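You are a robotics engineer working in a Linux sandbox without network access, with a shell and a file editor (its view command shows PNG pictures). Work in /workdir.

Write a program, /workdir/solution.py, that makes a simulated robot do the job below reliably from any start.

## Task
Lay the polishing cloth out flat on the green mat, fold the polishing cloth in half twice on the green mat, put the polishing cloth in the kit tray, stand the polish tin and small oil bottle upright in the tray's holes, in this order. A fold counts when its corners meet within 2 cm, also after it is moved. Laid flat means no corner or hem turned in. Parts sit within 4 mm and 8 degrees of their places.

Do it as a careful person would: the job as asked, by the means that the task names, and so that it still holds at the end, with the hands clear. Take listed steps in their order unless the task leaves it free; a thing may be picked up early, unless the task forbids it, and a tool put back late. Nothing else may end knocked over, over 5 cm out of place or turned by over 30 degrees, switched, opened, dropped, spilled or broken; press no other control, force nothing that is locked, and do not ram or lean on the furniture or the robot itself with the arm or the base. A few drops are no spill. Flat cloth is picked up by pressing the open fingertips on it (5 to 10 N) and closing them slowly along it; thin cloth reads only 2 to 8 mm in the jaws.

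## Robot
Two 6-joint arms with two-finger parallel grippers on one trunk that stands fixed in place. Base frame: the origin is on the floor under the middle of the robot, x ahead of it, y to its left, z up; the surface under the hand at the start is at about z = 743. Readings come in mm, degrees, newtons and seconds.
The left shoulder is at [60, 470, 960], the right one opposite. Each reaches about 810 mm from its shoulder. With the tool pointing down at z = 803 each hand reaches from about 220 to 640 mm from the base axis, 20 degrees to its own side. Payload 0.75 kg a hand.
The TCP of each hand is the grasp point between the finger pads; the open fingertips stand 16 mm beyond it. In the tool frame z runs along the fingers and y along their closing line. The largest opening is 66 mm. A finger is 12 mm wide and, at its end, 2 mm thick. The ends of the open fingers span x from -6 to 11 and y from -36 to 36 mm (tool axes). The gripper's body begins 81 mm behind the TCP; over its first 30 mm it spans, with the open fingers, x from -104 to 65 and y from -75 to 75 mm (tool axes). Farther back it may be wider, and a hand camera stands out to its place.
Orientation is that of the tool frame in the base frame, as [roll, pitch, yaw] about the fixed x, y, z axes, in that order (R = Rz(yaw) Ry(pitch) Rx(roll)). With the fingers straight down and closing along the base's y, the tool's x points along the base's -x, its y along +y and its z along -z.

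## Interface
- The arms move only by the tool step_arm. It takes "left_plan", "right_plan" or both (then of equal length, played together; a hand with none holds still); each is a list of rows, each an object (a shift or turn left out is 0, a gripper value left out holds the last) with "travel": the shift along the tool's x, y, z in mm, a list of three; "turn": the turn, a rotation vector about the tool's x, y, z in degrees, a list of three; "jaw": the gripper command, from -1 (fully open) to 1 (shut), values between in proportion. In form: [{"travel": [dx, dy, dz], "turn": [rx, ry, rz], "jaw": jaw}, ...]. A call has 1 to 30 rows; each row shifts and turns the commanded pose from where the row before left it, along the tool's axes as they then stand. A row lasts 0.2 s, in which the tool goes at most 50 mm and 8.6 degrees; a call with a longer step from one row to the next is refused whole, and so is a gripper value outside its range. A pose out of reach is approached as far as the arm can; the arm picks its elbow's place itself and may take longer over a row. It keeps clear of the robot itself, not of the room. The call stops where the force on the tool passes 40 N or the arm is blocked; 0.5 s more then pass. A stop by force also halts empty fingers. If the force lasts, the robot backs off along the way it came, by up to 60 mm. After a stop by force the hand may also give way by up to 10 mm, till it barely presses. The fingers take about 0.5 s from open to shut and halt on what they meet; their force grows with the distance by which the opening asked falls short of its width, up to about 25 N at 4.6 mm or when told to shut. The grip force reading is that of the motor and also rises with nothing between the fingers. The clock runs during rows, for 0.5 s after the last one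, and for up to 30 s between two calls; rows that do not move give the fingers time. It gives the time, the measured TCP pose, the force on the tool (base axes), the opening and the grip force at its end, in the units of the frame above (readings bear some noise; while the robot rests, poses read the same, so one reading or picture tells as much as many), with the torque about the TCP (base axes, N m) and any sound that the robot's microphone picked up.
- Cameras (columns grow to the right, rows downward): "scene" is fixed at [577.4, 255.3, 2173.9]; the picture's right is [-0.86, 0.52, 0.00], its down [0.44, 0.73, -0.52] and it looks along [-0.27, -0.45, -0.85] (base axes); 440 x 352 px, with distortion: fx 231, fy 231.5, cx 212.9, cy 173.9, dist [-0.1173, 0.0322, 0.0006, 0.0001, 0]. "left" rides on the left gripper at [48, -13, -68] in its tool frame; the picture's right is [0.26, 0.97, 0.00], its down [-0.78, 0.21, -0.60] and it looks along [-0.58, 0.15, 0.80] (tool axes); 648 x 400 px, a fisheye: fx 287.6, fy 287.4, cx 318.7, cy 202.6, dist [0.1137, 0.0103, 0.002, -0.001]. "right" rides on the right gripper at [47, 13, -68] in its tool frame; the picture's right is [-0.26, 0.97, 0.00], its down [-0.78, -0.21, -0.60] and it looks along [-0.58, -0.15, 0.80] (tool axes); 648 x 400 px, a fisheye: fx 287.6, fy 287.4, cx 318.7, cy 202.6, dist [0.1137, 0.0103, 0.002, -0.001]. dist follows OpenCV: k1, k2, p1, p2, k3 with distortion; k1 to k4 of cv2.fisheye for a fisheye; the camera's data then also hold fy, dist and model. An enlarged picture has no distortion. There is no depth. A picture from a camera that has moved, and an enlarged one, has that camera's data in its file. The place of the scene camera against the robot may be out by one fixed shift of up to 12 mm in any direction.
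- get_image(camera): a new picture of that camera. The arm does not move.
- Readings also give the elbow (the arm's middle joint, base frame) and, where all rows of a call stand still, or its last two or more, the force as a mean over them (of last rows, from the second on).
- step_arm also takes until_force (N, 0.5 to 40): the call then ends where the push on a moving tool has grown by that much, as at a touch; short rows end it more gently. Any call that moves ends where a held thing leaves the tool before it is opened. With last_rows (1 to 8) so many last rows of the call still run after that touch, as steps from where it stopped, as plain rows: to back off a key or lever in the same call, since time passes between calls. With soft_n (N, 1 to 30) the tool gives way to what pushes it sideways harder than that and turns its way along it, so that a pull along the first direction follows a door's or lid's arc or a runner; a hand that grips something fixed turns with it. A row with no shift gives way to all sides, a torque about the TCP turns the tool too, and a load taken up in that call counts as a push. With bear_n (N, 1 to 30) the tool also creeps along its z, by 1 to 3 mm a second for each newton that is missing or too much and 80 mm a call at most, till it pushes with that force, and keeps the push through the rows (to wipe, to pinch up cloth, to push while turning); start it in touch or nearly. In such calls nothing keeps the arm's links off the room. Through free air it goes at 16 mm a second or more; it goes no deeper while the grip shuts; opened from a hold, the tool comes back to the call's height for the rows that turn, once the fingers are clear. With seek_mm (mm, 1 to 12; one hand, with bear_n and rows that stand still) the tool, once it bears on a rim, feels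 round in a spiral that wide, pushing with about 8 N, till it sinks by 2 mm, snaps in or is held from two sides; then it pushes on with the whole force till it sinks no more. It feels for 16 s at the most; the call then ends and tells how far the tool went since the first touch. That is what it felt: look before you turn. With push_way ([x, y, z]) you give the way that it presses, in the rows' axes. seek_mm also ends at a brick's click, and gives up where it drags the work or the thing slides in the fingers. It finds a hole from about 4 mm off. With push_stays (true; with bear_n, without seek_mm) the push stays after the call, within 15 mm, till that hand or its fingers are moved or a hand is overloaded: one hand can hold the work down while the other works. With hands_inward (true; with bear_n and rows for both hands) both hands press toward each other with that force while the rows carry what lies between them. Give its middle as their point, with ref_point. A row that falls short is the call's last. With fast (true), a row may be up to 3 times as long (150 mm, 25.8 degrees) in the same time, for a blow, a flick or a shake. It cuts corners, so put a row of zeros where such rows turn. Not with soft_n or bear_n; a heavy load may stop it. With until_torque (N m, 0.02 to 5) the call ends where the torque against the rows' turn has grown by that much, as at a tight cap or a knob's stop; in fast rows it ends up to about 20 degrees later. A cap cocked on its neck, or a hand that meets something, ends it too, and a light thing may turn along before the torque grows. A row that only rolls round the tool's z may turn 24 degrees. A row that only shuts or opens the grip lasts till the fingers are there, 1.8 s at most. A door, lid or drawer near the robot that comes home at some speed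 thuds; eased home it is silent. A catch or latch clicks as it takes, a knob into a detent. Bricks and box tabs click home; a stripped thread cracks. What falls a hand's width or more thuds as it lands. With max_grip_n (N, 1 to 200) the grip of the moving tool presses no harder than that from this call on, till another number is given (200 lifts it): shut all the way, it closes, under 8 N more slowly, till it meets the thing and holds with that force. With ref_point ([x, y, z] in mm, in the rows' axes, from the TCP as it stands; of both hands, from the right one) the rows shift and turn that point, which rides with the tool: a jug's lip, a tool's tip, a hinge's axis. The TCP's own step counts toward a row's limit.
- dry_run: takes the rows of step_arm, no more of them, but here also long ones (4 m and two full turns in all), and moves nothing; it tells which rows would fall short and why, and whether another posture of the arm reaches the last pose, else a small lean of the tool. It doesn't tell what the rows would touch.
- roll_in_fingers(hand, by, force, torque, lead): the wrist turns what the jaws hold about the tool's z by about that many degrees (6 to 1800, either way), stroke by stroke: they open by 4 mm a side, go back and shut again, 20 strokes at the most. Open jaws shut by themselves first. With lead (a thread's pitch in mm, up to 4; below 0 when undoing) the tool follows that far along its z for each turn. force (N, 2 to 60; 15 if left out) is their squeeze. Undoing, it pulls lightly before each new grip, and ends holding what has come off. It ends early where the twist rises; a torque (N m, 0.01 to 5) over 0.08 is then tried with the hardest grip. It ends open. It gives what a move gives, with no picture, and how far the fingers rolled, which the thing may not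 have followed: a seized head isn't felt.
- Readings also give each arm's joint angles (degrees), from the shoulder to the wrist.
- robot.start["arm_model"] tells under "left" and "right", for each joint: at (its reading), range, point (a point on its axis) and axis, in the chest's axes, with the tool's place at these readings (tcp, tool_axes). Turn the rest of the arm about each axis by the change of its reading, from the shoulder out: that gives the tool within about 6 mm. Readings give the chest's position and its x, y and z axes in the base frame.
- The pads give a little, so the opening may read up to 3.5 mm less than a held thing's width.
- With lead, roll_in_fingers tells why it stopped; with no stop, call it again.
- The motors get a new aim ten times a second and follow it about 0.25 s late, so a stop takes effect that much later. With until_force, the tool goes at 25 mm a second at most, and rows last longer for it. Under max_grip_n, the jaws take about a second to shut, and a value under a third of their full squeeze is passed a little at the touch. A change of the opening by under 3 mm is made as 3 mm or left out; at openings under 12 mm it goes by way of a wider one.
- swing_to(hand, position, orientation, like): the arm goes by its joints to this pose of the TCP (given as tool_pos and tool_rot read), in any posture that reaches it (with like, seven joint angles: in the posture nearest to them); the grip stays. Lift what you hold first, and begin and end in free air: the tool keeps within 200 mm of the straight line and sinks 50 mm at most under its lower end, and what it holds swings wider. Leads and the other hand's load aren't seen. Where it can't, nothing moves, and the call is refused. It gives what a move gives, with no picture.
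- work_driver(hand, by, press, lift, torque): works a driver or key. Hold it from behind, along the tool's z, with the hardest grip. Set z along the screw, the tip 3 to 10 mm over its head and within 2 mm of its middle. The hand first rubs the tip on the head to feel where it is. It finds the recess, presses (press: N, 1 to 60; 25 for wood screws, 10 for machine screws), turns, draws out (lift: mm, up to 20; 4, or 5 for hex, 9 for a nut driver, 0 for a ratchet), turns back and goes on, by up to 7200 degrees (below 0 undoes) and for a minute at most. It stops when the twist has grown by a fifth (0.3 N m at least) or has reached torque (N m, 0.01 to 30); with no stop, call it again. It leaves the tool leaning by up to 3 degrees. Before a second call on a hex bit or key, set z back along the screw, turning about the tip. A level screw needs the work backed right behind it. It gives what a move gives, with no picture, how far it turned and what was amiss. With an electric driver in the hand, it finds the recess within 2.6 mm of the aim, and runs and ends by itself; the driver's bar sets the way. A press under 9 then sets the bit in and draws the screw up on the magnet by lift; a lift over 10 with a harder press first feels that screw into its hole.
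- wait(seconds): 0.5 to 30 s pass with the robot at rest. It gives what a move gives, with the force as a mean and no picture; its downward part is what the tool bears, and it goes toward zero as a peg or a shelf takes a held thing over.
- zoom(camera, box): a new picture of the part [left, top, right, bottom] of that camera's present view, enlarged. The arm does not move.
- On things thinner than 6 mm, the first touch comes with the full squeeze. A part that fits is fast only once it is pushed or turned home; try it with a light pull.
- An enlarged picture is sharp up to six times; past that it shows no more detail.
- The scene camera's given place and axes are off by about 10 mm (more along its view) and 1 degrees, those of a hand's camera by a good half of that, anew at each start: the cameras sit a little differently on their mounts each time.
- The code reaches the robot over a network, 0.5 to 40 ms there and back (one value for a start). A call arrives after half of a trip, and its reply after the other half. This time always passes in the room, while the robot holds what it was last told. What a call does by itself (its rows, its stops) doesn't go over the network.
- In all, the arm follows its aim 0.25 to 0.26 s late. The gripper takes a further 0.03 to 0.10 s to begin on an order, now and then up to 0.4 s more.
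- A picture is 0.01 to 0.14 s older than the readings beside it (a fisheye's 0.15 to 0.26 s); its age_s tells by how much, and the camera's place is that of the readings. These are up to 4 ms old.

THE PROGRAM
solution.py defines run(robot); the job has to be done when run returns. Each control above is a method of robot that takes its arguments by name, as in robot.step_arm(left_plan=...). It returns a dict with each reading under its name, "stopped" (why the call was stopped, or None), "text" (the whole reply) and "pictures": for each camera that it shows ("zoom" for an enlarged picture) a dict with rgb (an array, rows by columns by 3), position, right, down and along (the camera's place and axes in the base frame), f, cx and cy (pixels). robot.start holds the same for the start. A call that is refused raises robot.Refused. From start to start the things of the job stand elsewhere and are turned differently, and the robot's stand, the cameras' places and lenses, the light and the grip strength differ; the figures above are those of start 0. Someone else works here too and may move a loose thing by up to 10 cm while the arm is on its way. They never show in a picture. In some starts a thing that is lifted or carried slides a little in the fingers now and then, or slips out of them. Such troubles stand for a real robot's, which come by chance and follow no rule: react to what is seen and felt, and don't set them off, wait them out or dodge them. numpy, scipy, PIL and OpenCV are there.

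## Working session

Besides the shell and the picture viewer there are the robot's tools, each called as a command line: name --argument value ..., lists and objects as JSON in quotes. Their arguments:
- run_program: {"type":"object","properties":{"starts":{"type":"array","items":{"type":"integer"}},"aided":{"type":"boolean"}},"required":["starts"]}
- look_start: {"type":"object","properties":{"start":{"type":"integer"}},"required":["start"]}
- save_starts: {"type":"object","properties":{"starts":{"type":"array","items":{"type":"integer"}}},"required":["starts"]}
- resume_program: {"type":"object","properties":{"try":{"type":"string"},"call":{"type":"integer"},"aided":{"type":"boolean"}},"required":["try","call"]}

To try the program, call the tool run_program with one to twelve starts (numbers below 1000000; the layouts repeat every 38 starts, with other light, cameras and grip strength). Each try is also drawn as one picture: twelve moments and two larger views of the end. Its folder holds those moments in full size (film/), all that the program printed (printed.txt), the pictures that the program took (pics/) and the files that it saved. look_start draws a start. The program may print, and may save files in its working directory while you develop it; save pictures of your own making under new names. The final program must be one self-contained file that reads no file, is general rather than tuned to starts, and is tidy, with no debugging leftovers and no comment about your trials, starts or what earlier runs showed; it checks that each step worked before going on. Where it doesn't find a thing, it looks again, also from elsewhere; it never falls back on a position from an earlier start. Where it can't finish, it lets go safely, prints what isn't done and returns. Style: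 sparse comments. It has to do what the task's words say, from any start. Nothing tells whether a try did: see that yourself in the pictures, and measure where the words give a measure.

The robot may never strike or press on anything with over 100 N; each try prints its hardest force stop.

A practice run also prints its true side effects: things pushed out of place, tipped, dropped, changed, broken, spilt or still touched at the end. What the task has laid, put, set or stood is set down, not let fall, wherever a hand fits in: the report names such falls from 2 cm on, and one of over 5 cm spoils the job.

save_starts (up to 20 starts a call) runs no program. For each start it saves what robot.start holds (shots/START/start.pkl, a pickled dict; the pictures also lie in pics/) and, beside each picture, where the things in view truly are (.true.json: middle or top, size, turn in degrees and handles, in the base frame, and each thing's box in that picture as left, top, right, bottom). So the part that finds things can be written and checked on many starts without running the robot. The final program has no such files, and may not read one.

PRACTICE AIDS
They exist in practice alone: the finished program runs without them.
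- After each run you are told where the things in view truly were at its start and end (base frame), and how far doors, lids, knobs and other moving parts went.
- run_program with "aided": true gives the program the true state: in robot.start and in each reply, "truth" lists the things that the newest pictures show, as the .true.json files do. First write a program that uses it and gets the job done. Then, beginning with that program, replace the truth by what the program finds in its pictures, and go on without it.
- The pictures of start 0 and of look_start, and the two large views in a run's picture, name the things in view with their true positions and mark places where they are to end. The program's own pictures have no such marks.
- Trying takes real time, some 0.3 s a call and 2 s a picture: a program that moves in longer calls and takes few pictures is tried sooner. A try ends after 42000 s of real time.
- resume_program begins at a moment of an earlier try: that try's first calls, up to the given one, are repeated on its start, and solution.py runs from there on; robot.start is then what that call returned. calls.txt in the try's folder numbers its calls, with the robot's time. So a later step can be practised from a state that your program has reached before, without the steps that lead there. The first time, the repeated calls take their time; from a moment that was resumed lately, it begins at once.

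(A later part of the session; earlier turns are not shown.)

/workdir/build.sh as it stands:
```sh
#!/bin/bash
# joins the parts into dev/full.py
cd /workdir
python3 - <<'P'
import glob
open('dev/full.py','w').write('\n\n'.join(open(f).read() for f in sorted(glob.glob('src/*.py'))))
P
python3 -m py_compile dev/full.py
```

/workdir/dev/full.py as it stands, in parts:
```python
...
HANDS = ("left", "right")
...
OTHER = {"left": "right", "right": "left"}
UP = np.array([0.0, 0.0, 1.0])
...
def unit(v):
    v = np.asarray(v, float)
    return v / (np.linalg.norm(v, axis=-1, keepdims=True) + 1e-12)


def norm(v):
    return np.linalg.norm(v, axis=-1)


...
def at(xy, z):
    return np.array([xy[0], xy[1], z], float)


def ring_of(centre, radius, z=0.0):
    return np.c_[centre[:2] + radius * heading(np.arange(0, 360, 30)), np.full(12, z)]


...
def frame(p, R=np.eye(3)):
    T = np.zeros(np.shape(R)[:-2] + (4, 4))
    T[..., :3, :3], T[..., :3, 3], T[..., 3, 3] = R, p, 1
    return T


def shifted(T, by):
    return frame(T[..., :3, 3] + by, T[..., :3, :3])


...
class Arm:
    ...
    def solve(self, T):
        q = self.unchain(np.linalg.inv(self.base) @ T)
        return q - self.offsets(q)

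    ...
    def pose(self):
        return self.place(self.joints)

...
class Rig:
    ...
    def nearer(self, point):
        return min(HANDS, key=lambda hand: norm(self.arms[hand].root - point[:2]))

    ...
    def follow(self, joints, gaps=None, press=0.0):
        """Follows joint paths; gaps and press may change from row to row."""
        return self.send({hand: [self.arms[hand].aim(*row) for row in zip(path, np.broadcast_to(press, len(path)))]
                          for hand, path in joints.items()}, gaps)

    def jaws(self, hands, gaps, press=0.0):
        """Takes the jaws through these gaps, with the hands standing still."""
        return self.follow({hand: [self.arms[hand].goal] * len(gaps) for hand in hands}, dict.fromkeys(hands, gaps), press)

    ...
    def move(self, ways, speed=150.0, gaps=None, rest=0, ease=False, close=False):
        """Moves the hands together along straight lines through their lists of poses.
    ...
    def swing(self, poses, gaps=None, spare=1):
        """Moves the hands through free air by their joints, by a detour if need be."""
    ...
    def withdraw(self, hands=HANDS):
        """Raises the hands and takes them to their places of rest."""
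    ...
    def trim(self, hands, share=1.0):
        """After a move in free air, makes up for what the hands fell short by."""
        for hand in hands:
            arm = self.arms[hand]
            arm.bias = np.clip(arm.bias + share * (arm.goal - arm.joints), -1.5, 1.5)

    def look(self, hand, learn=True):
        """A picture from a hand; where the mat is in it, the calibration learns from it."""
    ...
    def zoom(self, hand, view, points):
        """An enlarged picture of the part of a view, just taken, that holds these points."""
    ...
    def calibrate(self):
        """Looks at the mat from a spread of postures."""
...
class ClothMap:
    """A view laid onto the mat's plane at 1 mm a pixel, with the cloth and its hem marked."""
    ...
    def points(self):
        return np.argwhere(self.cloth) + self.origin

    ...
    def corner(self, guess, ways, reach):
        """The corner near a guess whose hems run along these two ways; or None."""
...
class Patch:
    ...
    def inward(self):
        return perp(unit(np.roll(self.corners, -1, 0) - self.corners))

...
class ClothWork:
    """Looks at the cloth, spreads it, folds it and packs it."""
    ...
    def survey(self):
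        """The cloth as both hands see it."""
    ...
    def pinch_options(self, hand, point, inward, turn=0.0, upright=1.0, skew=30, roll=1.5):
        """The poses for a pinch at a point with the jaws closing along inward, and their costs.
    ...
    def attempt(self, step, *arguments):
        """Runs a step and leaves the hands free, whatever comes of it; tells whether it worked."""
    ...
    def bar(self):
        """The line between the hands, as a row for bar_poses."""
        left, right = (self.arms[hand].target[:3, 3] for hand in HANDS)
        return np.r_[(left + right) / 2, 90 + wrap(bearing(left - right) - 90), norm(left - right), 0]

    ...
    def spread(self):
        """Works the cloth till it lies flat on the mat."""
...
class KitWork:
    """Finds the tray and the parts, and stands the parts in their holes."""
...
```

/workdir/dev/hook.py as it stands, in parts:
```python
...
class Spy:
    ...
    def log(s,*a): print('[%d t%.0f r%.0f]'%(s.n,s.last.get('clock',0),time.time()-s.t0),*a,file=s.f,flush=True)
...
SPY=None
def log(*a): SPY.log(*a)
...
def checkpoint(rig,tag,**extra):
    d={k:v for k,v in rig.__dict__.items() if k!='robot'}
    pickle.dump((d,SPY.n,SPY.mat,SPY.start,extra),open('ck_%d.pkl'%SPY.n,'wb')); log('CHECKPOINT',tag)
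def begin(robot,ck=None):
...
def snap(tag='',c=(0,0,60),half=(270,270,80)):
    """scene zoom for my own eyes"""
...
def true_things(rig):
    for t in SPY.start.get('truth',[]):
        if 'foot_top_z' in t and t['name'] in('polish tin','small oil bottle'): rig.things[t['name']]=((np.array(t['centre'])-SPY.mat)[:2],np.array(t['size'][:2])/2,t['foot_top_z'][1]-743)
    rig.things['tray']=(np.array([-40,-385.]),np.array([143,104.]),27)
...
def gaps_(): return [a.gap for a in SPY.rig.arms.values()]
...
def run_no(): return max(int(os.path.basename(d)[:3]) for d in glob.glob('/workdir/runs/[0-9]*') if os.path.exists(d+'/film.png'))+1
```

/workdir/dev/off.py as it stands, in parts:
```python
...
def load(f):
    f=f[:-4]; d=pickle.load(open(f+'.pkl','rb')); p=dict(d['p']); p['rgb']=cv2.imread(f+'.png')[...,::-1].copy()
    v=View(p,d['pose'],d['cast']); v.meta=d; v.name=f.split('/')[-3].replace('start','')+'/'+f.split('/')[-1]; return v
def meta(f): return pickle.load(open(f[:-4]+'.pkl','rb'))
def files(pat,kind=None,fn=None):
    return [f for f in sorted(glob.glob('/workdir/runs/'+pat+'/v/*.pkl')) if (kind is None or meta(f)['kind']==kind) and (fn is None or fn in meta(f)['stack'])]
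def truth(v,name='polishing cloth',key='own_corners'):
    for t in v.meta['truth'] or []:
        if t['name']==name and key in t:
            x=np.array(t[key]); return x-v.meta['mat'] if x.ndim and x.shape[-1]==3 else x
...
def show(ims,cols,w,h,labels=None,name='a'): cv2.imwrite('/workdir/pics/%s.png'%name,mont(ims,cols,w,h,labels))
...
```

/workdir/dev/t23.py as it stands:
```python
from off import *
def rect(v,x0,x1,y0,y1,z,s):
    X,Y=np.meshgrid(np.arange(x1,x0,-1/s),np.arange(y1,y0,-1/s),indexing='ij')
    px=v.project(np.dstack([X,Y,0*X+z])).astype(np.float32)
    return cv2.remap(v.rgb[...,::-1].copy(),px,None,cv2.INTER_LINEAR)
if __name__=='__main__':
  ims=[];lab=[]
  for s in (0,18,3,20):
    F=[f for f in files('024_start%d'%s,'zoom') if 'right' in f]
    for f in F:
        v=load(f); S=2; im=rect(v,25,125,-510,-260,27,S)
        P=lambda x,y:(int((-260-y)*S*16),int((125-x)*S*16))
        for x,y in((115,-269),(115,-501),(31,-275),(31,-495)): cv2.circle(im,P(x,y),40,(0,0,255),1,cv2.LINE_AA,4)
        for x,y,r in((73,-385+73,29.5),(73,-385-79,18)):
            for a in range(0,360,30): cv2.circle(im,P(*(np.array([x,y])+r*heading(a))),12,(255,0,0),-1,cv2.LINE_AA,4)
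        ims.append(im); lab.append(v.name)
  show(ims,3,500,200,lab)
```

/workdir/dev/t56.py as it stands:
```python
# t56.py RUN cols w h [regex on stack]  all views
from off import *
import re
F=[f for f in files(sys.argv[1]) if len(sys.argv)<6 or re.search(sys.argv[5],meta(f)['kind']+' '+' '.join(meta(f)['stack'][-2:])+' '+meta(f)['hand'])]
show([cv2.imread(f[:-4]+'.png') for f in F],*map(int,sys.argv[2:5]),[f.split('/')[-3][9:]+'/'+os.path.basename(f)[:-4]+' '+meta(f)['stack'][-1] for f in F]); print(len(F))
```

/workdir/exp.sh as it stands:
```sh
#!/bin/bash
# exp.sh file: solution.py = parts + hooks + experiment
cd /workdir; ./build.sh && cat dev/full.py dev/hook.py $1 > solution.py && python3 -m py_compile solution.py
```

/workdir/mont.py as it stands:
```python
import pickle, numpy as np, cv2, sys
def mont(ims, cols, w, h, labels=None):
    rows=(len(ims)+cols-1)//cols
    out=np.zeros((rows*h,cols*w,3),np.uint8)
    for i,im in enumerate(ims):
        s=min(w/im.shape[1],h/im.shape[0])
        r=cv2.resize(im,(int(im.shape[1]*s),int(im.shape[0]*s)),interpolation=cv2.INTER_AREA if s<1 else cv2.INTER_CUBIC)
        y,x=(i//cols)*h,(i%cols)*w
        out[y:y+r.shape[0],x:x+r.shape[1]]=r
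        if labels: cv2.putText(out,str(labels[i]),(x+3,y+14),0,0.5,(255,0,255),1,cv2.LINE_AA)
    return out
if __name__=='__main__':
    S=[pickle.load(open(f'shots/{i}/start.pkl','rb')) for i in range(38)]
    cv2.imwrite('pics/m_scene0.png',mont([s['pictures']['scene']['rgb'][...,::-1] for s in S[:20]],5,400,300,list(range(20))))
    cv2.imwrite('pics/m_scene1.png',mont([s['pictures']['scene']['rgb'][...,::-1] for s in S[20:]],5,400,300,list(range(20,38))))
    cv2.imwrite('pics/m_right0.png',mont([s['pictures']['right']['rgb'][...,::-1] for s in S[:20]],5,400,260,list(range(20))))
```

resume_program --try "041_start10" --call 88 --aided true

```text
start 10: the program ran to its end; ended at 181 s after 64 calls; force stops 0; side effects: care cloth is still touched; picture: runs/050_start10/film.png
truly, at the start (base frame, mm): polishing cloth middle [373.0, -40.0, 757.0], its own corners [[345.0, 59.0, 753.0], [378.0, -47.0, 744.0], [452.0, -190.0, 747.0], [308.0, 12.0, 744.0]], 27% lying open; green mat top [393.0, -19.0, 743.0], turned -90.0 degrees; kit tray top [314.0, -404.0, 745.0], turned -90.0 degrees; polish tin middle [247.0, 307.0, 754.0], turned 86.0 degrees; small oil bottle middle [528.0, 299.0, 777.0], turned 171.0 degrees; kit tray middle [353.0, -404.0, 755.0], turned -90.0 degrees
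truly, at the end (base frame, mm): polishing cloth middle [421.0, -63.0, 747.0], its own corners [[491.0, 100.0, 747.0], [494.0, -216.0, 747.0], [494.0, -226.0, 744.0], [491.0, 95.0, 744.0]], 48% lying open; green mat top [393.0, -19.0, 743.0], turned -90.0 degrees; kit tray top [314.0, -404.0, 745.0], turned -90.0 degrees; polish tin middle [247.0, 307.0, 754.0], turned 86.0 degrees; small oil bottle middle [528.0, 299.0, 777.0], turned 171.0 degrees; kit tray middle [353.0, -404.0, 755.0], turned -90.0 degrees; teak offcut middle [768.0, -379.0, 751.0], turned -102.0 degrees
```

```bash
cd /workdir/dev; python3 - <<'E'
from off import *
for r in('041*','044*'):
  for f in files(r):
    m=meta(f)
    if m['hand']=='right' and m['stack'][-1] in('carry','rel_','find_edge'):
        T=truth(types.SimpleNamespace(meta=m)); print(f[-30:-4],m['stack'][-1],T.astype(int).tolist(),[(m['arms'][h][0][:3,3].round().astype(int).tolist(),m['arms'][h][1]) for h in HANDS])
ims=[];lab=[]
for r in ('041','044','045','046','047','048','049'):
    for f in files(r+'*'):
        m=meta(f)
        if m['hand']=='right' and m['stack'][-1] in('carry','rel_') and int(os.path.basename(f)[:4])>90:
            im=cv2.imread(f[:-4]+'.png')[80:260,230:410]; ims.append(cv2.resize(np.clip(im*1.5,0,255).astype(np.uint8),None,fx=2,fy=2,interpolation=cv2.INTER_CUBIC)); lab.append(r+m['stack'][-1])
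show(ims,5,300,300,lab)
E
```

```text
s/041_start10/v/0062_right find_edge [[222, 201, 3], [210, -117, 2], [-111, -124, 1], [-105, 196, 2]] [([62, 190, 67], 31.0), ([51, -108, 66], 31.0)]
s/041_start10/v/0071_right carry [[209, 202, 2], [197, -120, 2], [-99, -125, 1], [-90, 201, 2]] [([59, 193, 18], 1.9), ([50, -113, 19], 2.1)]
s/041_start10/v/0076_right rel_ [[111, 125, 4], [110, -200, 4], [110, -210, 1], [109, 116, 1]] [([-41, 108, 10], 1.9), ([-40, -191, 10], 2.1)]
s/041_start10/v/0092_right find_edge [[111, 125, 4], [110, -200, 4], [110, -210, 1], [110, 116, 1]] [([-29, -43, 65], 31.0), ([113, -40, 67], 31.0)]
s/041_start10/v/0101_right carry [[111, 111, 5], [118, -178, 4], [116, -193, 1], [106, 109, 1]] [([-32, -44, 26], 1.9), ([110, -38, 23], 2.2)]
s/041_start10/v/0106_right rel_ [[98, 143, 3], [83, 132, 1], [43, 110, 1], [25, 174, 2]] [([-54, -9, 12], 1.8), ([88, -7, 9], 2.2)]
s/044_start10/v/0092_right find_edge [[111, 125, 4], [110, -200, 4], [110, -210, 1], [110, 116, 1]] [([-28, -43, 66], 43.9), ([112, -40, 68], 43.9)]
s/044_start10/v/0102_right carry [[100, 85, 5], [121, -150, 4], [121, -163, 1], [99, 79, 1]] [([-30, -44, 67], 6.5), ([108, -39, 62], 7.3)]
s/044_start10/v/0108_right rel_ [[79, 145, 10], [90, 128, 1], [78, 154, 1], [64, 155, 7]] [([-52, -10, 12], 6.5), ([86, -8, 9], 7.3)]
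```

View /workdir/pics/a.png

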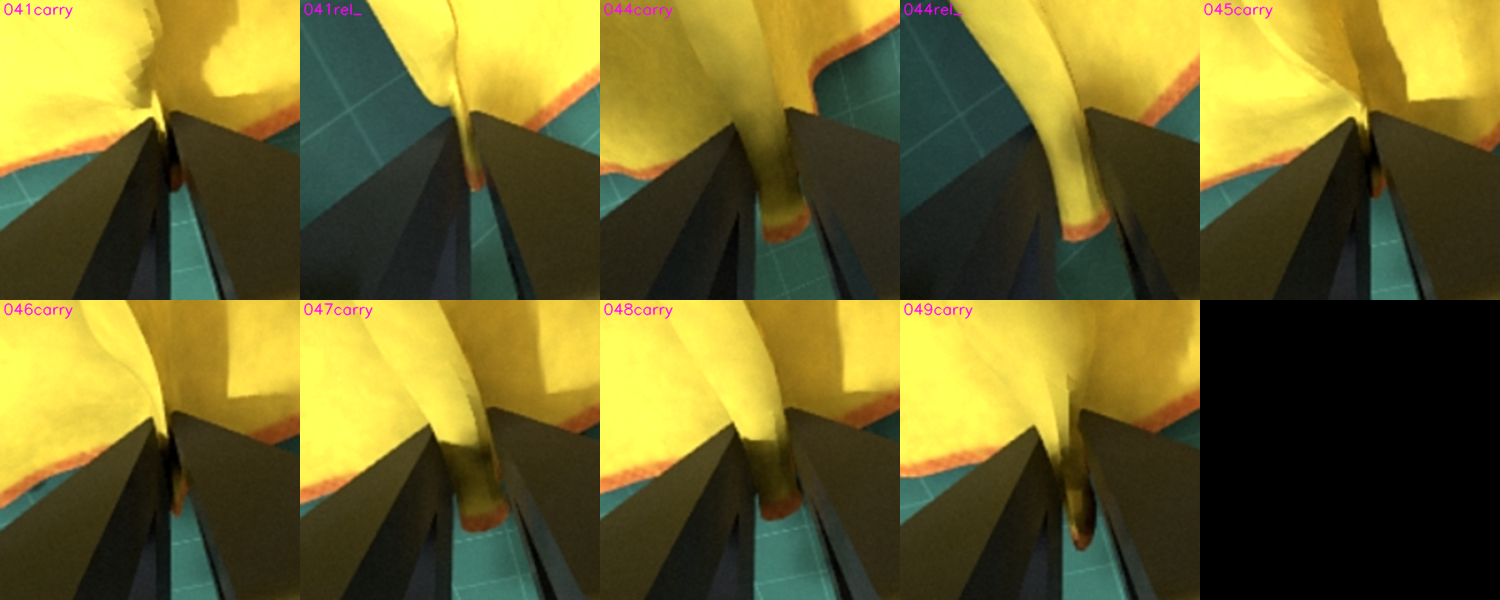

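```bash
cd /workdir/dev; cat > e21.py <<'E'
@guarded
def run(robot):
    rig=begin(robot,'041_start10/ck_88.pkl'); W=ClothWork(rig); K=KitWork(rig); K.tray=frame([-40,-385,0]); P=SPY.extra['P']
    W.CREASE_GAP,W.PRESS,W.CREASE_DEPTH=v=[(60,7,10),(63,7,14)][run_no()-51]
    W.DESCENT=[(190, 155, 0), (135, 110, 0), (45, 30, -35), (0, 11, -35)]
    _c=W.carry
    def carry(ways,*a):
        _c({h:T[:2] for h,T in ways.items()},*a)
        for h in ways: rig.look(h,False)
        snap('',(*W.bar[:2],90),(130,130,100)); print(SPY.truth().tolist(),gaps_())
        return _c({h:T[2:] for h,T in ways.items()},*a)
    W.carry=carry
    if W.attempt(W.fold,P,1):
        P=W.survey(); checkpoint(rig,'packet',P=P)
E
cd ..; ./exp.sh dev/e21.py; cat > dev/t57.py <<'E'
from off import *
F=[]
for R in sys.argv[1].split(','): F+=[f[:-4]+'.png' for f in files(R) if meta(f)['kind']=='zoom' and meta(f)['hand']=='right' or meta(f)['stack'][-1] in('rel_',)]+glob.glob('/workdir/runs/'+R+'/s/*.png')
show([cv2.imread(f) for f in F],4,405,280,[f.split('/')[-3][:3]+'/'+os.path.basename(f)[:-4] for f in F])
E
```

```text
(no output)
```

resume_program --try "041_start10" --call 88 --aided true

```text
start 10: the program ran to its end; ended at 174 s after 30 calls; force stops 0; side effects: none; picture: runs/051_start10/film.png
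truly, at the start (base frame, mm): polishing cloth middle [373.0, -40.0, 757.0], its own corners [[345.0, 59.0, 753.0], [378.0, -47.0, 744.0], [452.0, -190.0, 747.0], [308.0, 12.0, 744.0]], 27% lying open; green mat top [393.0, -19.0, 743.0], turned -90.0 degrees; kit tray top [314.0, -404.0, 745.0], turned -90.0 degrees; polish tin middle [247.0, 307.0, 754.0], turned 86.0 degrees; small oil bottle middle [528.0, 299.0, 777.0], turned 171.0 degrees; kit tray middle [353.0, -404.0, 755.0], turned -90.0 degrees
truly, at the end (base frame, mm): polishing cloth middle [406.0, 34.0, 747.0], its own corners [[488.0, 111.0, 750.0], [478.0, 107.0, 744.0], [471.0, 128.0, 744.0], [485.0, 108.0, 746.0]], 27% lying open; green mat top [393.0, -19.0, 743.0], turned -90.0 degrees; kit tray top [314.0, -404.0, 745.0], turned -90.0 degrees; polish tin middle [247.0, 307.0, 754.0], turned 86.0 degrees; small oil bottle middle [528.0, 299.0, 777.0], turned 171.0 degrees
[[100.0, 210.0, 25.0], [80.0, 166.0, 12.0], [77.0, 163.0, 1.0], [91.0, 201.0, 22.0]] [3.0, 3.4]
```

resume_program --try "041_start10" --call 88 --aided true

```text
start 10: the program ran to its end; ended at 173 s after 28 calls; force stops 0; side effects: none; picture: runs/052_start10/film.png
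truly, at the start (base frame, mm): polishing cloth middle [373.0, -40.0, 757.0], its own corners [[345.0, 59.0, 753.0], [378.0, -47.0, 744.0], [452.0, -190.0, 747.0], [308.0, 12.0, 744.0]], 27% lying open; green mat top [393.0, -19.0, 743.0], turned -90.0 degrees; kit tray top [314.0, -404.0, 745.0], turned -90.0 degrees; polish tin middle [247.0, 307.0, 754.0], turned 86.0 degrees; small oil bottle middle [528.0, 299.0, 777.0], turned 171.0 degrees; kit tray middle [353.0, -404.0, 755.0], turned -90.0 degrees
truly, at the end (base frame, mm): polishing cloth middle [407.0, 27.0, 747.0], its own corners [[473.0, 114.0, 751.0], [492.0, 91.0, 744.0], [488.0, 114.0, 744.0], [472.0, 110.0, 748.0]], 27% lying open; green mat top [393.0, -19.0, 743.0], turned -90.0 degrees; kit tray top [314.0, -404.0, 745.0], turned -90.0 degrees; polish tin middle [247.0, 307.0, 754.0], turned 86.0 degrees; small oil bottle middle [528.0, 299.0, 777.0], turned 171.0 degrees
[[95.0, 209.0, 26.0], [98.0, 157.0, 31.0], [101.0, 192.0, 12.0], [91.0, 194.0, 27.0]] [6.0, 3.8]
```

```bash
cd /workdir/dev; python3 sp.py '051*,052*'; python3 t57.py '051*,052*'
```

```text
10: p11[3.0 3.4] fold <118 [166 182 175 157] b [8 3 18 4] r14 s19 a0.27 [2 100 100 5]  MIS 24> t174
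10: p11[6.0 4.0] fold <116 [166 170 178 165] b [6 2 3 12] r11 s17 a0.27 [0 100 100 10]  MIS 30> t172
```

View /workdir/pics/a.png

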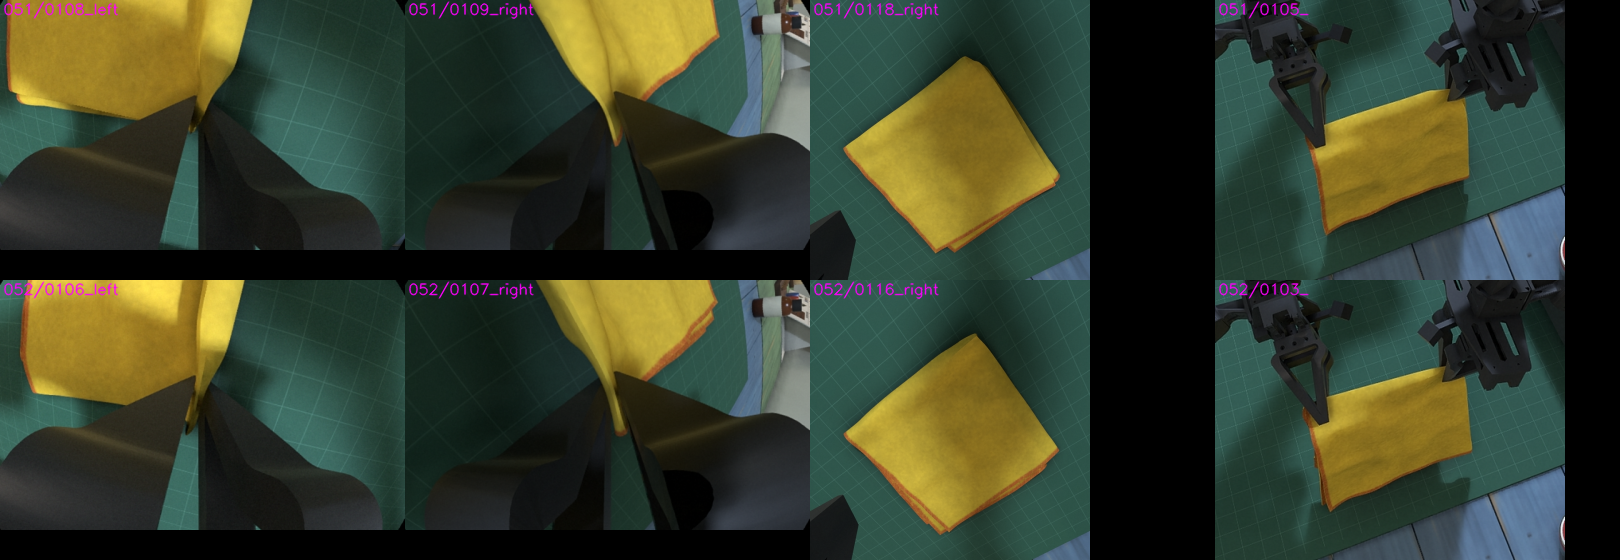

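```bash
cd /workdir/dev; cat > t58.py <<'E'
# sides and diagonals of flat cloths
import sys,glob,re,os,ast,numpy as np
for d in sorted(sum([glob.glob('/workdir/runs/'+p) for p in sys.argv[1].split(',')],[]),key=lambda d:d.split('_')[-1]):
    o=[]
    for l in open(d+'/log.txt'):
        m=re.search(r'\] patch u([\d.]+) (\[.*?\]) b (\[.*?\]).*(\[\[.*\]\])',l)
        if m and float(m[1])<.75:
            C=np.array(ast.literal_eval(m[4]),float); n=np.linalg.norm
            near=sorted(np.argsort(C[:,0])[:2])
            o.append('%s d%d/%d near%d%d'%(n(C-np.roll(C,-1,0),axis=1).round().astype(int),n(C[0]-C[2]),n(C[1]-C[3]),*near))
    if o: print(os.path.basename(d).replace('start',''),*o,sep='  ')
E
python3 t58.py '03[3-9]*,040*'; python3 - <<'E'
from off import *
from t23 import rect
ims=[]
for r,n in(('040_start10',58),('041_start10',88)):
    v=load([f for f in files(r,'zoom') if int(os.path.basename(f)[:4])<=n][-1]); c=ClothMap(v).points(); c=(c.min(0)+c.max(0))/2
    ims.append(rect(v,c[0]-190,c[0]+190,c[1]-190,c[1]+190,3,2))
show(ims,2,600,600)
E
```

```text
035_10  [322 325 307 312] d458/436 near23
039_10  [320 320 316 318] d465/435 near23  [324 324 323 326] d464/453 near23
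038_10  [319 321 315 320] d464/436 near23  [325 313 321 327] d459/449 near23
040_10  [318 321 320 327] d465/444 near23
035_11  [318 323 308 307] d460/427 near23
038_11  [327 326 325 328] d466/456 near23
040_11  [318 323 308 307] d452/435 near01
035_2  [315 313 317 314] d453/437 near12
039_20  [318 318 322 327] d464/444 near23  [322 319 316 321] d463/439 near23
038_20  [318 322 308 321] d461/435 near23  [322 321 309 309] d460/430 near03
035_20  [316 323 315 319] d463/436 near23
040_20  [315 319 312 318] d461/432 near23
039_21  [323 321 318 315] d462/440 near03
040_21  [325 321 328 325] d461/456 near03  [325 324 327 321] d459/458 near03
038_25  [314 311 317 318] d456/434 near12
039_26  [322 299 311 319] d448/435 near23  [326 308 319 327] d452/453 near23
035_28  [317 311 318 312] d446/443 near03
038_28  [323 322 317 315] d461/441 near03  [324 319 310 314] d456/439 near12
039_3  [319 320 307 317] d459/433 near23  [325 326 314 317] d463/443 near23
040_3  [319 322 306 318] d460/433 near23
035_7  [309 306 312 312] d452/423 near01
```

View /workdir/pics/a.png

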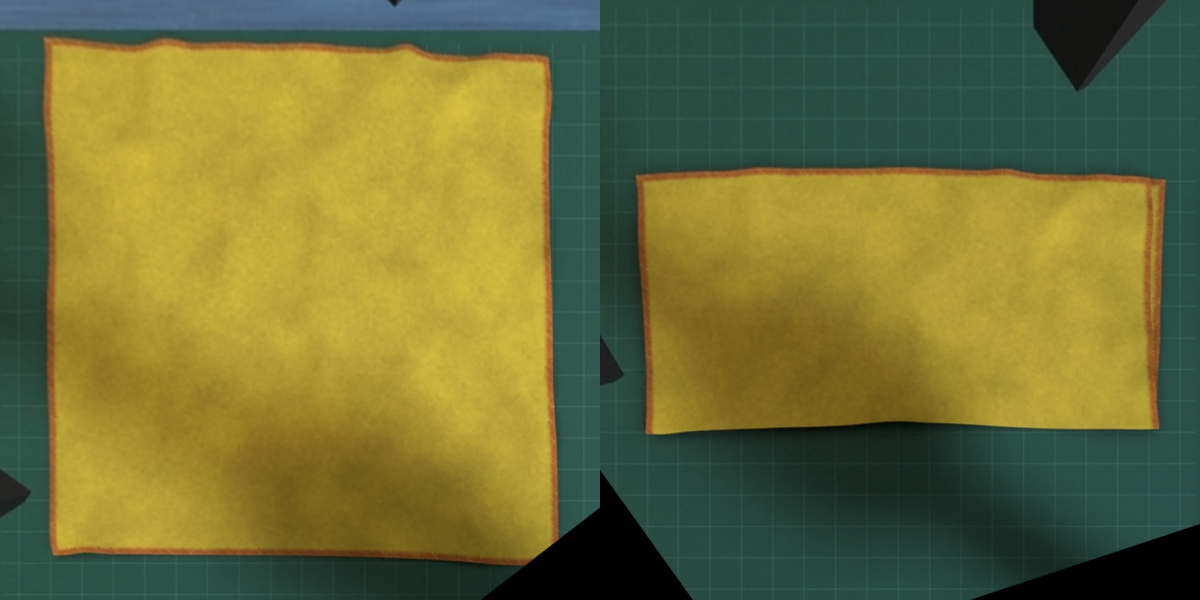

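```bash
cd /workdir/dev; cat > t59.py <<'E'
# close-ups of corners 1 and 3 of flats: t59 runs
from off import *
from t23 import rect
import re
ims=[];lab=[];s=4;H=26
for run in sorted(sum([glob.glob('/workdir/runs/'+p) for p in sys.argv[1].split(',')],[])):
    run=os.path.basename(run); F=files(run,'zoom')
    for l in open('/workdir/runs/%s/log.txt'%run):
        m=re.match(r'\[(\d+) .*\] patch u([\d.]+)',l)
        if m and float(m[2])<float(sys.argv[2]):
            n=int(m[1]); V=[load(f) for f in [f for f in F if int(os.path.basename(f)[:4])<=n][-2:]]; T=truth(V[1])
            if T is None: continue
            for k in (1,3):
                t=T[k]; v=min(V,key=lambda v:norm(v.pose[:3,3]-t)); im=rect(v,t[0]-H,t[0]+H,t[1]-H,t[1]+H,2,s); cv2.circle(im,(H*s,H*s),3,(255,0,0),-1)
                ims.append(im); lab.append('%s/%d z%d %d %d'%(run[9:],n,t[2],norm(t-T[0]),norm(t-T[2])))
show(ims,8,2*H*s,2*H*s,lab); print(len(ims))
E
python3 t59.py '040*' 1.1
```

```text
24
```

View /workdir/pics/a.png

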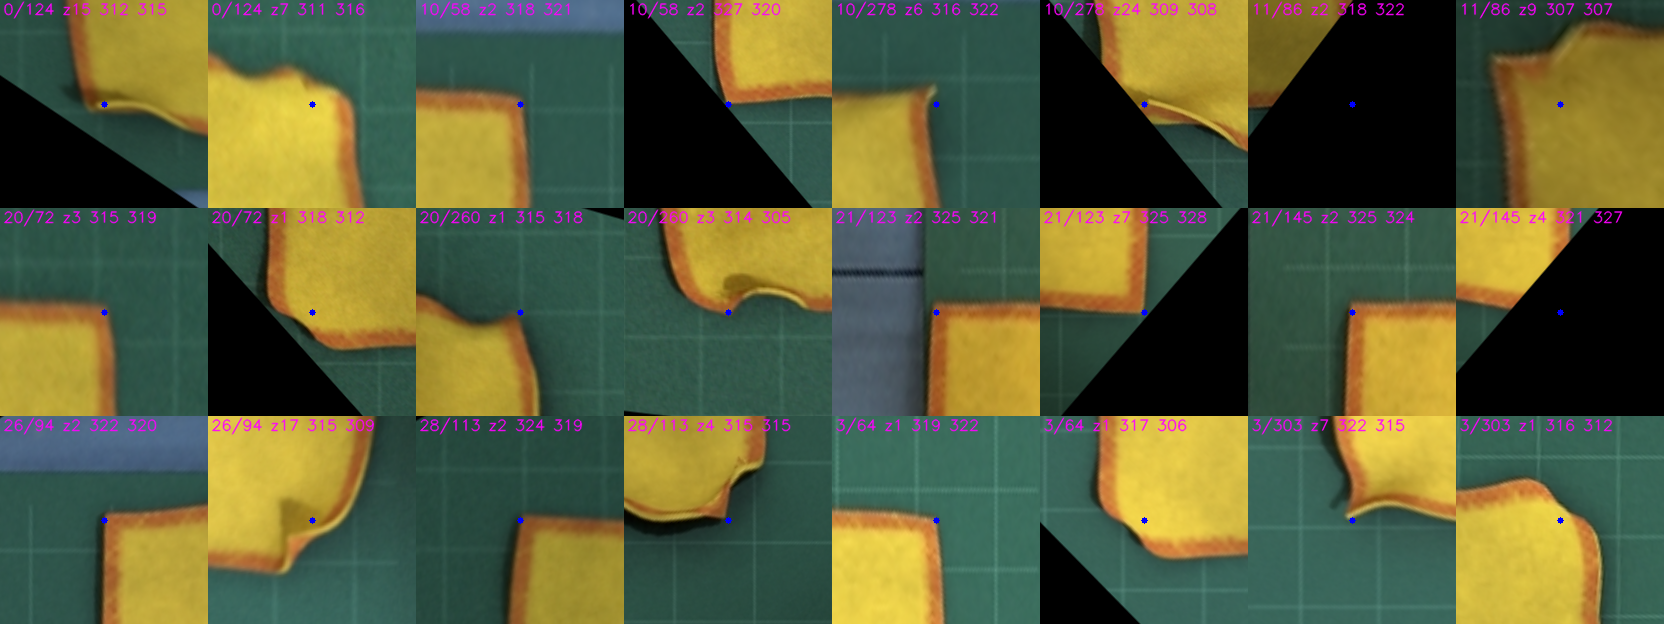

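```bash
cd /workdir/dev; cat > e24.py <<'E'
def crimp(k):
    T=SPY.truth(); return (int(652-norm(T[k]-T[k-1])-norm(T[k]-T[k-3])),int(T[k,2])) if T is not None else (99,0)
def slide(rig,h,pose,d,marks,z,press,gaps=None):
    arm=rig.arms[h]; P=lambda m,z:shifted(pose,at(m*d,z))
    rig.move({h:[P(marks[0],40),P(marks[0],22)]},70,{h:0},rest=1,close=True); rig.trim([h]); rig.move({h:P(marks[0],z)},30,close=True)
    if press: rig.jaws([h],[0,0],[press/2,press])
    M=np.concatenate([np.linspace(a,b,int(abs(b-a)/3)+2)[1:] for a,b in zip(marks,marks[1:])]+[[marks[-1]]*2])
    rig.follow({h:arm.solve(np.array([P(m,z) for m in M]))},None if gaps is None else {h:np.linspace(*gaps,len(M))},press)
    log('slid',(arm.pose-arm.target)[:3,3],arm.force)
    rig.move({h:P(marks[-1],60)},70,close=True)
def peek(rig,h,pose,c):
    rig.move({h:shifted(pose,60*UP)},70,{h:50},rest=2,close=True)
    rig.zoom(h,rig.look(h),ring_of(c,42))
@guarded
def run(robot):
    global SNAP
    SNAP=False
    rig=begin(robot); rig.calibrate(); true_things(rig); W=ClothWork(rig); W.TRIES=6
    P=W.spread(); checkpoint(rig,'flat',P=P); T=SPY.truth(); todo=[k for k in (1,3) if crimp(k)[0]>15]
    for k in todo:
        i=np.argmin(norm(P.corners-T[k,:2])); c=P.corners[i]; d=unit(P.centre-c); h=rig.nearer(c)
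        poses,costs=W.pinch_options(h,c+10*d,d,0,3,40,0)
        if not len(poses): print(k,'far'); continue
        pose=shifted(poses[np.argmin(costs)],at(-10*d,0)); rig.withdraw([OTHER[h]]); rig.swing({h:shifted(pose,60*UP)},{h:50}); peek(rig,h,pose,c+10*d); o=[crimp(k)]
        for name,a in (('sweep',([45,-10],3,0)),('out',([28,-4],0,2)),('open',([16,12],0,4,(0,34))),('inout',([14,34,12],0,3))):
            slide(rig,h,pose,d,*a); peek(rig,h,pose,c+10*d); o.append((name,*crimp(k)))
            if o[-1][1]<11: break
            n=ClothMap(rig.look(h),c).corner(c,P.inward[[i,i-1]],25)
            if n is not None: pose=shifted(pose,at(n-c,0)); o.append((n-c).round().tolist()); c=n
        print(k,h,*o)
E
cd ..; ./exp.sh dev/e24.py
```

```text
(no output)
```

run_program --starts '[3,20,26,28,0,11,2,25]' --aided true

```text
start 3: the program ran to its end; ended at 146 s after 109 calls; force stops 0; side effects: none; picture: runs/053_start3/film.png
truly, at the start (base frame, mm): polishing cloth middle [380.0, 110.0, 761.0], its own corners [[317.0, 189.0, 744.0], [388.0, 115.0, 744.0], [488.0, 10.0, 744.0], [319.0, 130.0, 748.0]], 21% lying open; green mat top [443.0, 131.0, 743.0], turned -90.0 degrees; kit tray top [364.0, -254.0, 745.0], turned -90.0 degrees; polish tin middle [497.0, 422.0, 754.0], turned 90.0 degrees; small oil bottle middle [262.0, 423.0, 777.0], turned -114.0 degrees; kit tray middle [403.0, -254.0, 755.0], turned -90.0 degrees
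truly, at the end (base frame, mm): polishing cloth middle [442.0, 97.0, 744.0], its own corners [[604.0, 264.0, 744.0], [601.0, -58.0, 744.0], [281.0, -66.0, 744.0], [286.0, 244.0, 744.0]], 98% lying open; green mat top [443.0, 131.0, 743.0], turned -90.0 degrees; kit tray top [364.0, -254.0, 745.0], turned -90.0 degrees; polish tin middle [497.0, 422.0, 754.0], turned 90.0 degrees; small oil bottle middle [262.0, 423.0, 777.0], turned -114.0 degrees; kit tray middle [403.0, -254.0, 755.0], turned -90.0 degrees; teal dowel middle [352.0, -599.0, 783.0], turned -90.0 degrees; teal dowel middle [390.0, -599.0, 783.0], turned -90.0 degrees; teal dowel middle [428.0, -599.0, 783.0], turned -90.0 degrees; teal dowel middle [466.0, -599.0, 783.0], turned -90.0 degrees; dowel holder middle [428.0, -599.0, 751.0], turned -90.0 degrees; teal dowel middle [504.0, -599.0, 783.0], turned -90.0 degrees
3 left (26, 1) ('sweep', 26, 1) [-2.0, 1.0] ('out', 23, 1) [-23.0, 20.0] ('open', 26, 1) [2.0, -1.0] ('inout', 23, 1) [-1.0, 1.0]

start 20: the program ran to its end; ended at 94 s after 60 calls; force stops 0; side effects: none; picture: runs/053_start20/film.png
truly, at the start (base frame, mm): polishing cloth middle [432.0, 46.0, 760.0], its own corners [[352.0, 112.0, 744.0], [425.0, 29.0, 744.0], [572.0, 14.0, 744.0], [357.0, 48.0, 753.0]], 21% lying open; green mat top [443.0, 81.0, 743.0], turned -90.0 degrees; kit tray top [364.0, -304.0, 745.0], turned -90.0 degrees; polish tin middle [618.0, 404.0, 754.0], turned -167.0 degrees; small oil bottle middle [300.0, 378.0, 777.0], turned -22.0 degrees; kit tray middle [403.0, -304.0, 755.0], turned -90.0 degrees
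truly, at the end (base frame, mm): polishing cloth middle [460.0, 31.0, 744.0], its own corners [[625.0, 195.0, 746.0], [618.0, -120.0, 746.0], [296.0, -132.0, 745.0], [297.0, 185.0, 745.0]], 96% lying open; green mat top [443.0, 81.0, 743.0], turned -90.0 degrees; kit tray top [364.0, -304.0, 745.0], turned -90.0 degrees; polish tin middle [618.0, 404.0, 754.0], turned -167.0 degrees; small oil bottle middle [300.0, 378.0, 777.0], turned -22.0 degrees; kit tray middle [403.0, -304.0, 755.0], turned -90.0 degrees

start 26: the program ran to its end; ended at 200 s after 120 calls; force stops 0; side effects: none; picture: runs/053_start26/film.png
truly, at the start (base frame, mm): polishing cloth middle [347.0, 136.0, 759.0], its own corners [[265.0, 191.0, 744.0], [342.0, 139.0, 744.0], [487.0, 90.0, 744.0], [275.0, 114.0, 744.0]], 27% lying open; green mat top [393.0, 131.0, 743.0], turned -90.0 degrees; kit tray top [314.0, -254.0, 745.0], turned -90.0 degrees; polish tin middle [280.0, 436.0, 754.0], turned 155.0 degrees; small oil bottle middle [506.0, 416.0, 777.0], turned 86.0 degrees; kit tray middle [353.0, -254.0, 755.0], turned -90.0 degrees
truly, at the end (base frame, mm): polishing cloth middle [450.0, 78.0, 744.0], its own corners [[614.0, -87.0, 744.0], [607.0, 236.0, 746.0], [286.0, 243.0, 746.0], [291.0, -79.0, 752.0]], 99% lying open; green mat top [393.0, 131.0, 743.0], turned -90.0 degrees; kit tray top [314.0, -254.0, 745.0], turned -90.0 degrees; polish tin middle [280.0, 436.0, 754.0], turned 155.0 degrees; small oil bottle middle [506.0, 416.0, 777.0], turned 86.0 degrees; kit tray middle [353.0, -254.0, 755.0], turned -90.0 degrees

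start 28: the program ran to its end; ended at 226 s after 158 calls; force stops 0; side effects: none; picture: runs/053_start28/film.png
truly, at the start (base frame, mm): polishing cloth middle [496.0, -29.0, 759.0], its own corners [[412.0, 34.0, 744.0], [478.0, -44.0, 744.0], [646.0, -105.0, 744.0], [428.0, -52.0, 744.0]], 27% lying open; green mat top [443.0, -19.0, 743.0], turned -90.0 degrees; kit tray top [364.0, -404.0, 745.0], turned -90.0 degrees; polish tin middle [374.0, 289.0, 754.0], turned -87.0 degrees; small oil bottle middle [513.0, 261.0, 777.0], turned 16.0 degrees
truly, at the end (base frame, mm): polishing cloth middle [419.0, 66.0, 744.0], its own corners [[590.0, 219.0, 746.0], [571.0, -102.0, 744.0], [249.0, -83.0, 752.0], [275.0, 227.0, 741.0]], 99% lying open; green mat top [443.0, -19.0, 743.0], turned -90.0 degrees; kit tray top [364.0, -404.0, 745.0], turned -90.0 degrees; polish tin middle [374.0, 289.0, 754.0], turned -87.0 degrees; small oil bottle middle [513.0, 261.0, 777.0], turned 16.0 degrees; kit tray middle [403.0, -404.0, 755.0], turned -90.0 degrees; teal dowel middle [352.0, -749.0, 783.0], turned -90.0 degrees; teal dowel middle [390.0, -749.0, 783.0], turned -90.0 degrees; teal dowel middle [428.0, -749.0, 783.0], turned -90.0 degrees; teal dowel middle [466.0, -749.0, 783.0], turned -90.0 degrees
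3 left (24, 1) ('sweep', 23, 1) [1.0, -1.0] ('out', 16, 1) [-21.0, 25.0] ('open', 19, -2) [-12.0, 13.0] ('inout', 25, -2) [2.0, 2.0]

start 0: the program ran to its end; ended at 237 s after 149 calls; force stops 0; side effects: none; picture: runs/053_start0/film.png
truly, at the start (base frame, mm): polishing cloth middle [527.0, -31.0, 758.0], its own corners [[487.0, 74.0, 751.0], [524.0, -35.0, 744.0], [611.0, -105.0, 747.0], [472.0, 26.0, 749.0]], 24% lying open; green mat top [493.0, -19.0, 743.0], turned -90.0 degrees; kit tray top [414.0, -404.0, 745.0], turned -90.0 degrees; polish tin middle [313.0, 280.0, 754.0], turned -92.0 degrees; small oil bottle middle [448.0, 271.0, 777.0], turned 172.0 degrees; kit tray middle [453.0, -404.0, 755.0], turned -90.0 degrees
truly, at the end (base frame, mm): polishing cloth middle [435.0, 56.0, 744.0], its own corners [[593.0, 215.0, 754.0], [590.0, -107.0, 747.0], [270.0, -101.0, 744.0], [275.0, 223.0, 750.0]], 99% lying open; green mat top [493.0, -19.0, 743.0], turned -90.0 degrees; kit tray top [414.0, -404.0, 745.0], turned -90.0 degrees; polish tin middle [313.0, 280.0, 754.0], turned -92.0 degrees; small oil bottle middle [448.0, 271.0, 777.0], turned 172.0 degrees; kit tray middle [453.0, -404.0, 755.0], turned -90.0 degrees; teal dowel middle [402.0, -749.0, 783.0], turned -90.0 degrees; teal dowel middle [440.0, -749.0, 783.0], turned -90.0 degrees
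3 left (16, 13) ('sweep', 15, 10) [-2.0, 0.0] ('out', 11, 11) [-19.0, 21.0] ('open', 9, 7)

start 11: the program ran to its end; ended at 215 s after 132 calls; force stops 0; side effects: none; picture: runs/053_start11/film.png
truly, at the start (base frame, mm): polishing cloth middle [401.0, -46.0, 757.0], its own corners [[327.0, 48.0, 744.0], [412.0, -49.0, 744.0], [512.0, -138.0, 744.0], [331.0, -57.0, 744.0]], 27% lying open; green mat top [393.0, 31.0, 743.0], turned -90.0 degrees; kit tray top [314.0, -354.0, 745.0], turned -90.0 degrees; polish tin middle [355.0, 324.0, 754.0], turned 81.0 degrees; small oil bottle middle [434.0, 327.0, 777.0], turned 94.0 degrees; kit tray middle [353.0, -354.0, 755.0], turned -90.0 degrees
truly, at the end (base frame, mm): polishing cloth middle [445.0, 19.0, 744.0], its own corners [[609.0, 184.0, 744.0], [605.0, -136.0, 745.0], [281.0, -141.0, 744.0], [285.0, 176.0, 744.0]], 99% lying open; green mat top [393.0, 31.0, 743.0], turned -90.0 degrees; kit tray top [314.0, -354.0, 745.0], turned -90.0 degrees; polish tin middle [355.0, 324.0, 754.0], turned 81.0 degrees; small oil bottle middle [434.0, 327.0, 777.0], turned 94.0 degrees; kit tray middle [353.0, -354.0, 755.0], turned -90.0 degrees

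start 2: the program ran to its end; ended at 368 s after 247 calls; force stops 0; side effects: none; picture: runs/053_start2/film.png
truly, at the start (base frame, mm): polishing cloth middle [461.0, 38.0, 761.0], its own corners [[397.0, 115.0, 745.0], [430.0, 17.0, 744.0], [559.0, -60.0, 744.0], [391.0, 71.0, 749.0]], 19% lying open; green mat top [443.0, 31.0, 743.0], turned -90.0 degrees; kit tray top [364.0, -354.0, 745.0], turned -90.0 degrees; polish tin middle [328.0, 341.0, 754.0], turned 94.0 degrees; small oil bottle middle [399.0, 339.0, 777.0], turned 99.0 degrees; kit tray middle [403.0, -354.0, 755.0], turned -90.0 degrees
truly, at the end (base frame, mm): polishing cloth middle [456.0, 30.0, 745.0], its own corners [[622.0, -132.0, 745.0], [298.0, -126.0, 750.0], [297.0, 191.0, 745.0], [601.0, 183.0, 744.0]], 97% lying open; green mat top [443.0, 31.0, 743.0], turned -90.0 degrees; kit tray top [364.0, -354.0, 745.0], turned -90.0 degrees; polish tin middle [328.0, 341.0, 754.0], turned 94.0 degrees; small oil bottle middle [399.0, 339.0, 777.0], turned 99.0 degrees; kit tray middle [403.0, -354.0, 755.0], turned -90.0 degrees
EXC Failure('the polishing cloth could not be laid flat')

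start 25: the program ran to its end; ended at 333 s after 215 calls; force stops 0; side effects: none; picture: runs/053_start25/film.png
truly, at the start (base frame, mm): polishing cloth middle [459.0, 85.0, 756.0], its own corners [[372.0, 138.0, 744.0], [453.0, 63.0, 744.0], [587.0, 59.0, 749.0], [372.0, 69.0, 744.0]], 25% lying open; green mat top [493.0, 81.0, 743.0], turned -90.0 degrees; kit tray top [414.0, -304.0, 745.0], turned -90.0 degrees; polish tin middle [329.0, 388.0, 754.0], turned 165.0 degrees; small oil bottle middle [512.0, 371.0, 777.0], turned 117.0 degrees
truly, at the end (base frame, mm): polishing cloth middle [456.0, 24.0, 745.0], its own corners [[296.0, -136.0, 744.0], [296.0, 184.0, 744.0], [618.0, 182.0, 744.0], [613.0, -136.0, 753.0]], 98% lying open; green mat top [493.0, 81.0, 743.0], turned -90.0 degrees; kit tray top [414.0, -304.0, 745.0], turned -90.0 degrees; polish tin middle [329.0, 388.0, 754.0], turned 165.0 degrees; small oil bottle middle [512.0, 371.0, 777.0], turned 117.0 degrees; kit tray middle [453.0, -304.0, 755.0], turned -90.0 degrees
EXC Failure('the polishing cloth could not be laid flat')
```

```bash
cd /workdir/dev; python3 sp.py '053*'; grep -h slid ../runs/053*/log.txt | cut -c1-100 | head -8; python3 t56.py '053*' 5 300 260 'zoom.*peek'
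```

```text
0: <34 a0.24> p11[1.1 4.6] lay132/156 <63 a0.55> p21[2.0 1.5] lay208/215 <90 a0.92 u1.8> p22[1.8 1.5] lay272/287 <115 a1.00 u0.5> t233
11: <34 a0.28> p12[1.6 1.9] lay264/243 <64 a0.96 u2.2> p11[1.6 1.6] lay260/267 <87 a0.97 u1.7> p22[1.6 1.6] lay268/252 <109 a0.99 u1.7> p21[1.6 1.9] lay272/266 <132 a1.00 u0.8> t214
2: <38 a0.19> p1[1.7 65.9] trail <63 a0.29> p12[33.0 1.4] layFAIL136/114 <127 a0.32> p22[1.8 2.0] lay136/104 <152 a0.48> p11[1.5 2.0] lay220/233 <203 a0.97> p12[2.0 1.8] lay192/173 <229 a0.81> p22[2.0 2.0] lay268/256 devmod.Failure: the polishing cloth could not be laid flat t368
20: <34 a0.21> p12[1.6 1.6] lay280/283 <60 a0.98 u0.5> t93
25: <38 a0.25> p11[1.9 1.9] lay268/346 <69 a0.68> p11[1.9 1.1] lay192/157 <97 a0.64> p11[1.9 1.9] layFAIL184/250 <134 a0.38> p1[1.9 65.9] trail <160 a0.26> p12[1.9 2.2] lay268/283 <188 a0.95 u1.8> p12[1.5 1.9] lay288/261 devmod.Failure: the polishing cloth could not be laid flat t333
26: <38 a0.27> p21[1.6 1.9] lay272/247 <67 a0.99 u1.1> p21[1.1 1.6] lay260/242 <93 a0.99 u0.6> p22[1.5 1.6] lay264/273 <120 a1.00 u0.5> t200
28: <34 a0.28> p11[1.6 1.2] lay192/206 <62 a0.67> p12[1.6 2.4] lay256/237 <113 a1.00 u1.0> t222
3: <38 a0.21> p11[1.5 1.8] lay260/295 <64 a0.98 u0.7> t142
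[124 t213 r489] slid [ 0.1  1.3 -0.8] [ 4.5 -3.7 -3.7]
[134 t224 r511] slid [ 1.4 -0.2  0.7] [ 4.1 -4.1 -1. ]
[144 t233 r529] slid [ 2.3 -2.   0.7] [ 3.9 -4.2  3.5]
[122 t190 r480] slid [ 1.4  0.2 -1.5] [ 3.9 -4.1 -4. ]
[132 t201 r499] slid [ 3.1 -1.1 -0.5] [ 4.2 -4.8 -1.5]
[142 t210 r518] slid [ 2.8 -0.2 -1. ] [ 2.6 -2.5  1.4]
[152 t222 r546] slid [ 2.1  1.1 -3.1] [ 4.4 -3.8 -2.3]
[73 t110 r245] slid [ 0.4 -0.3 -0.5] [ 3.  -3.6 -4. ]
14
```

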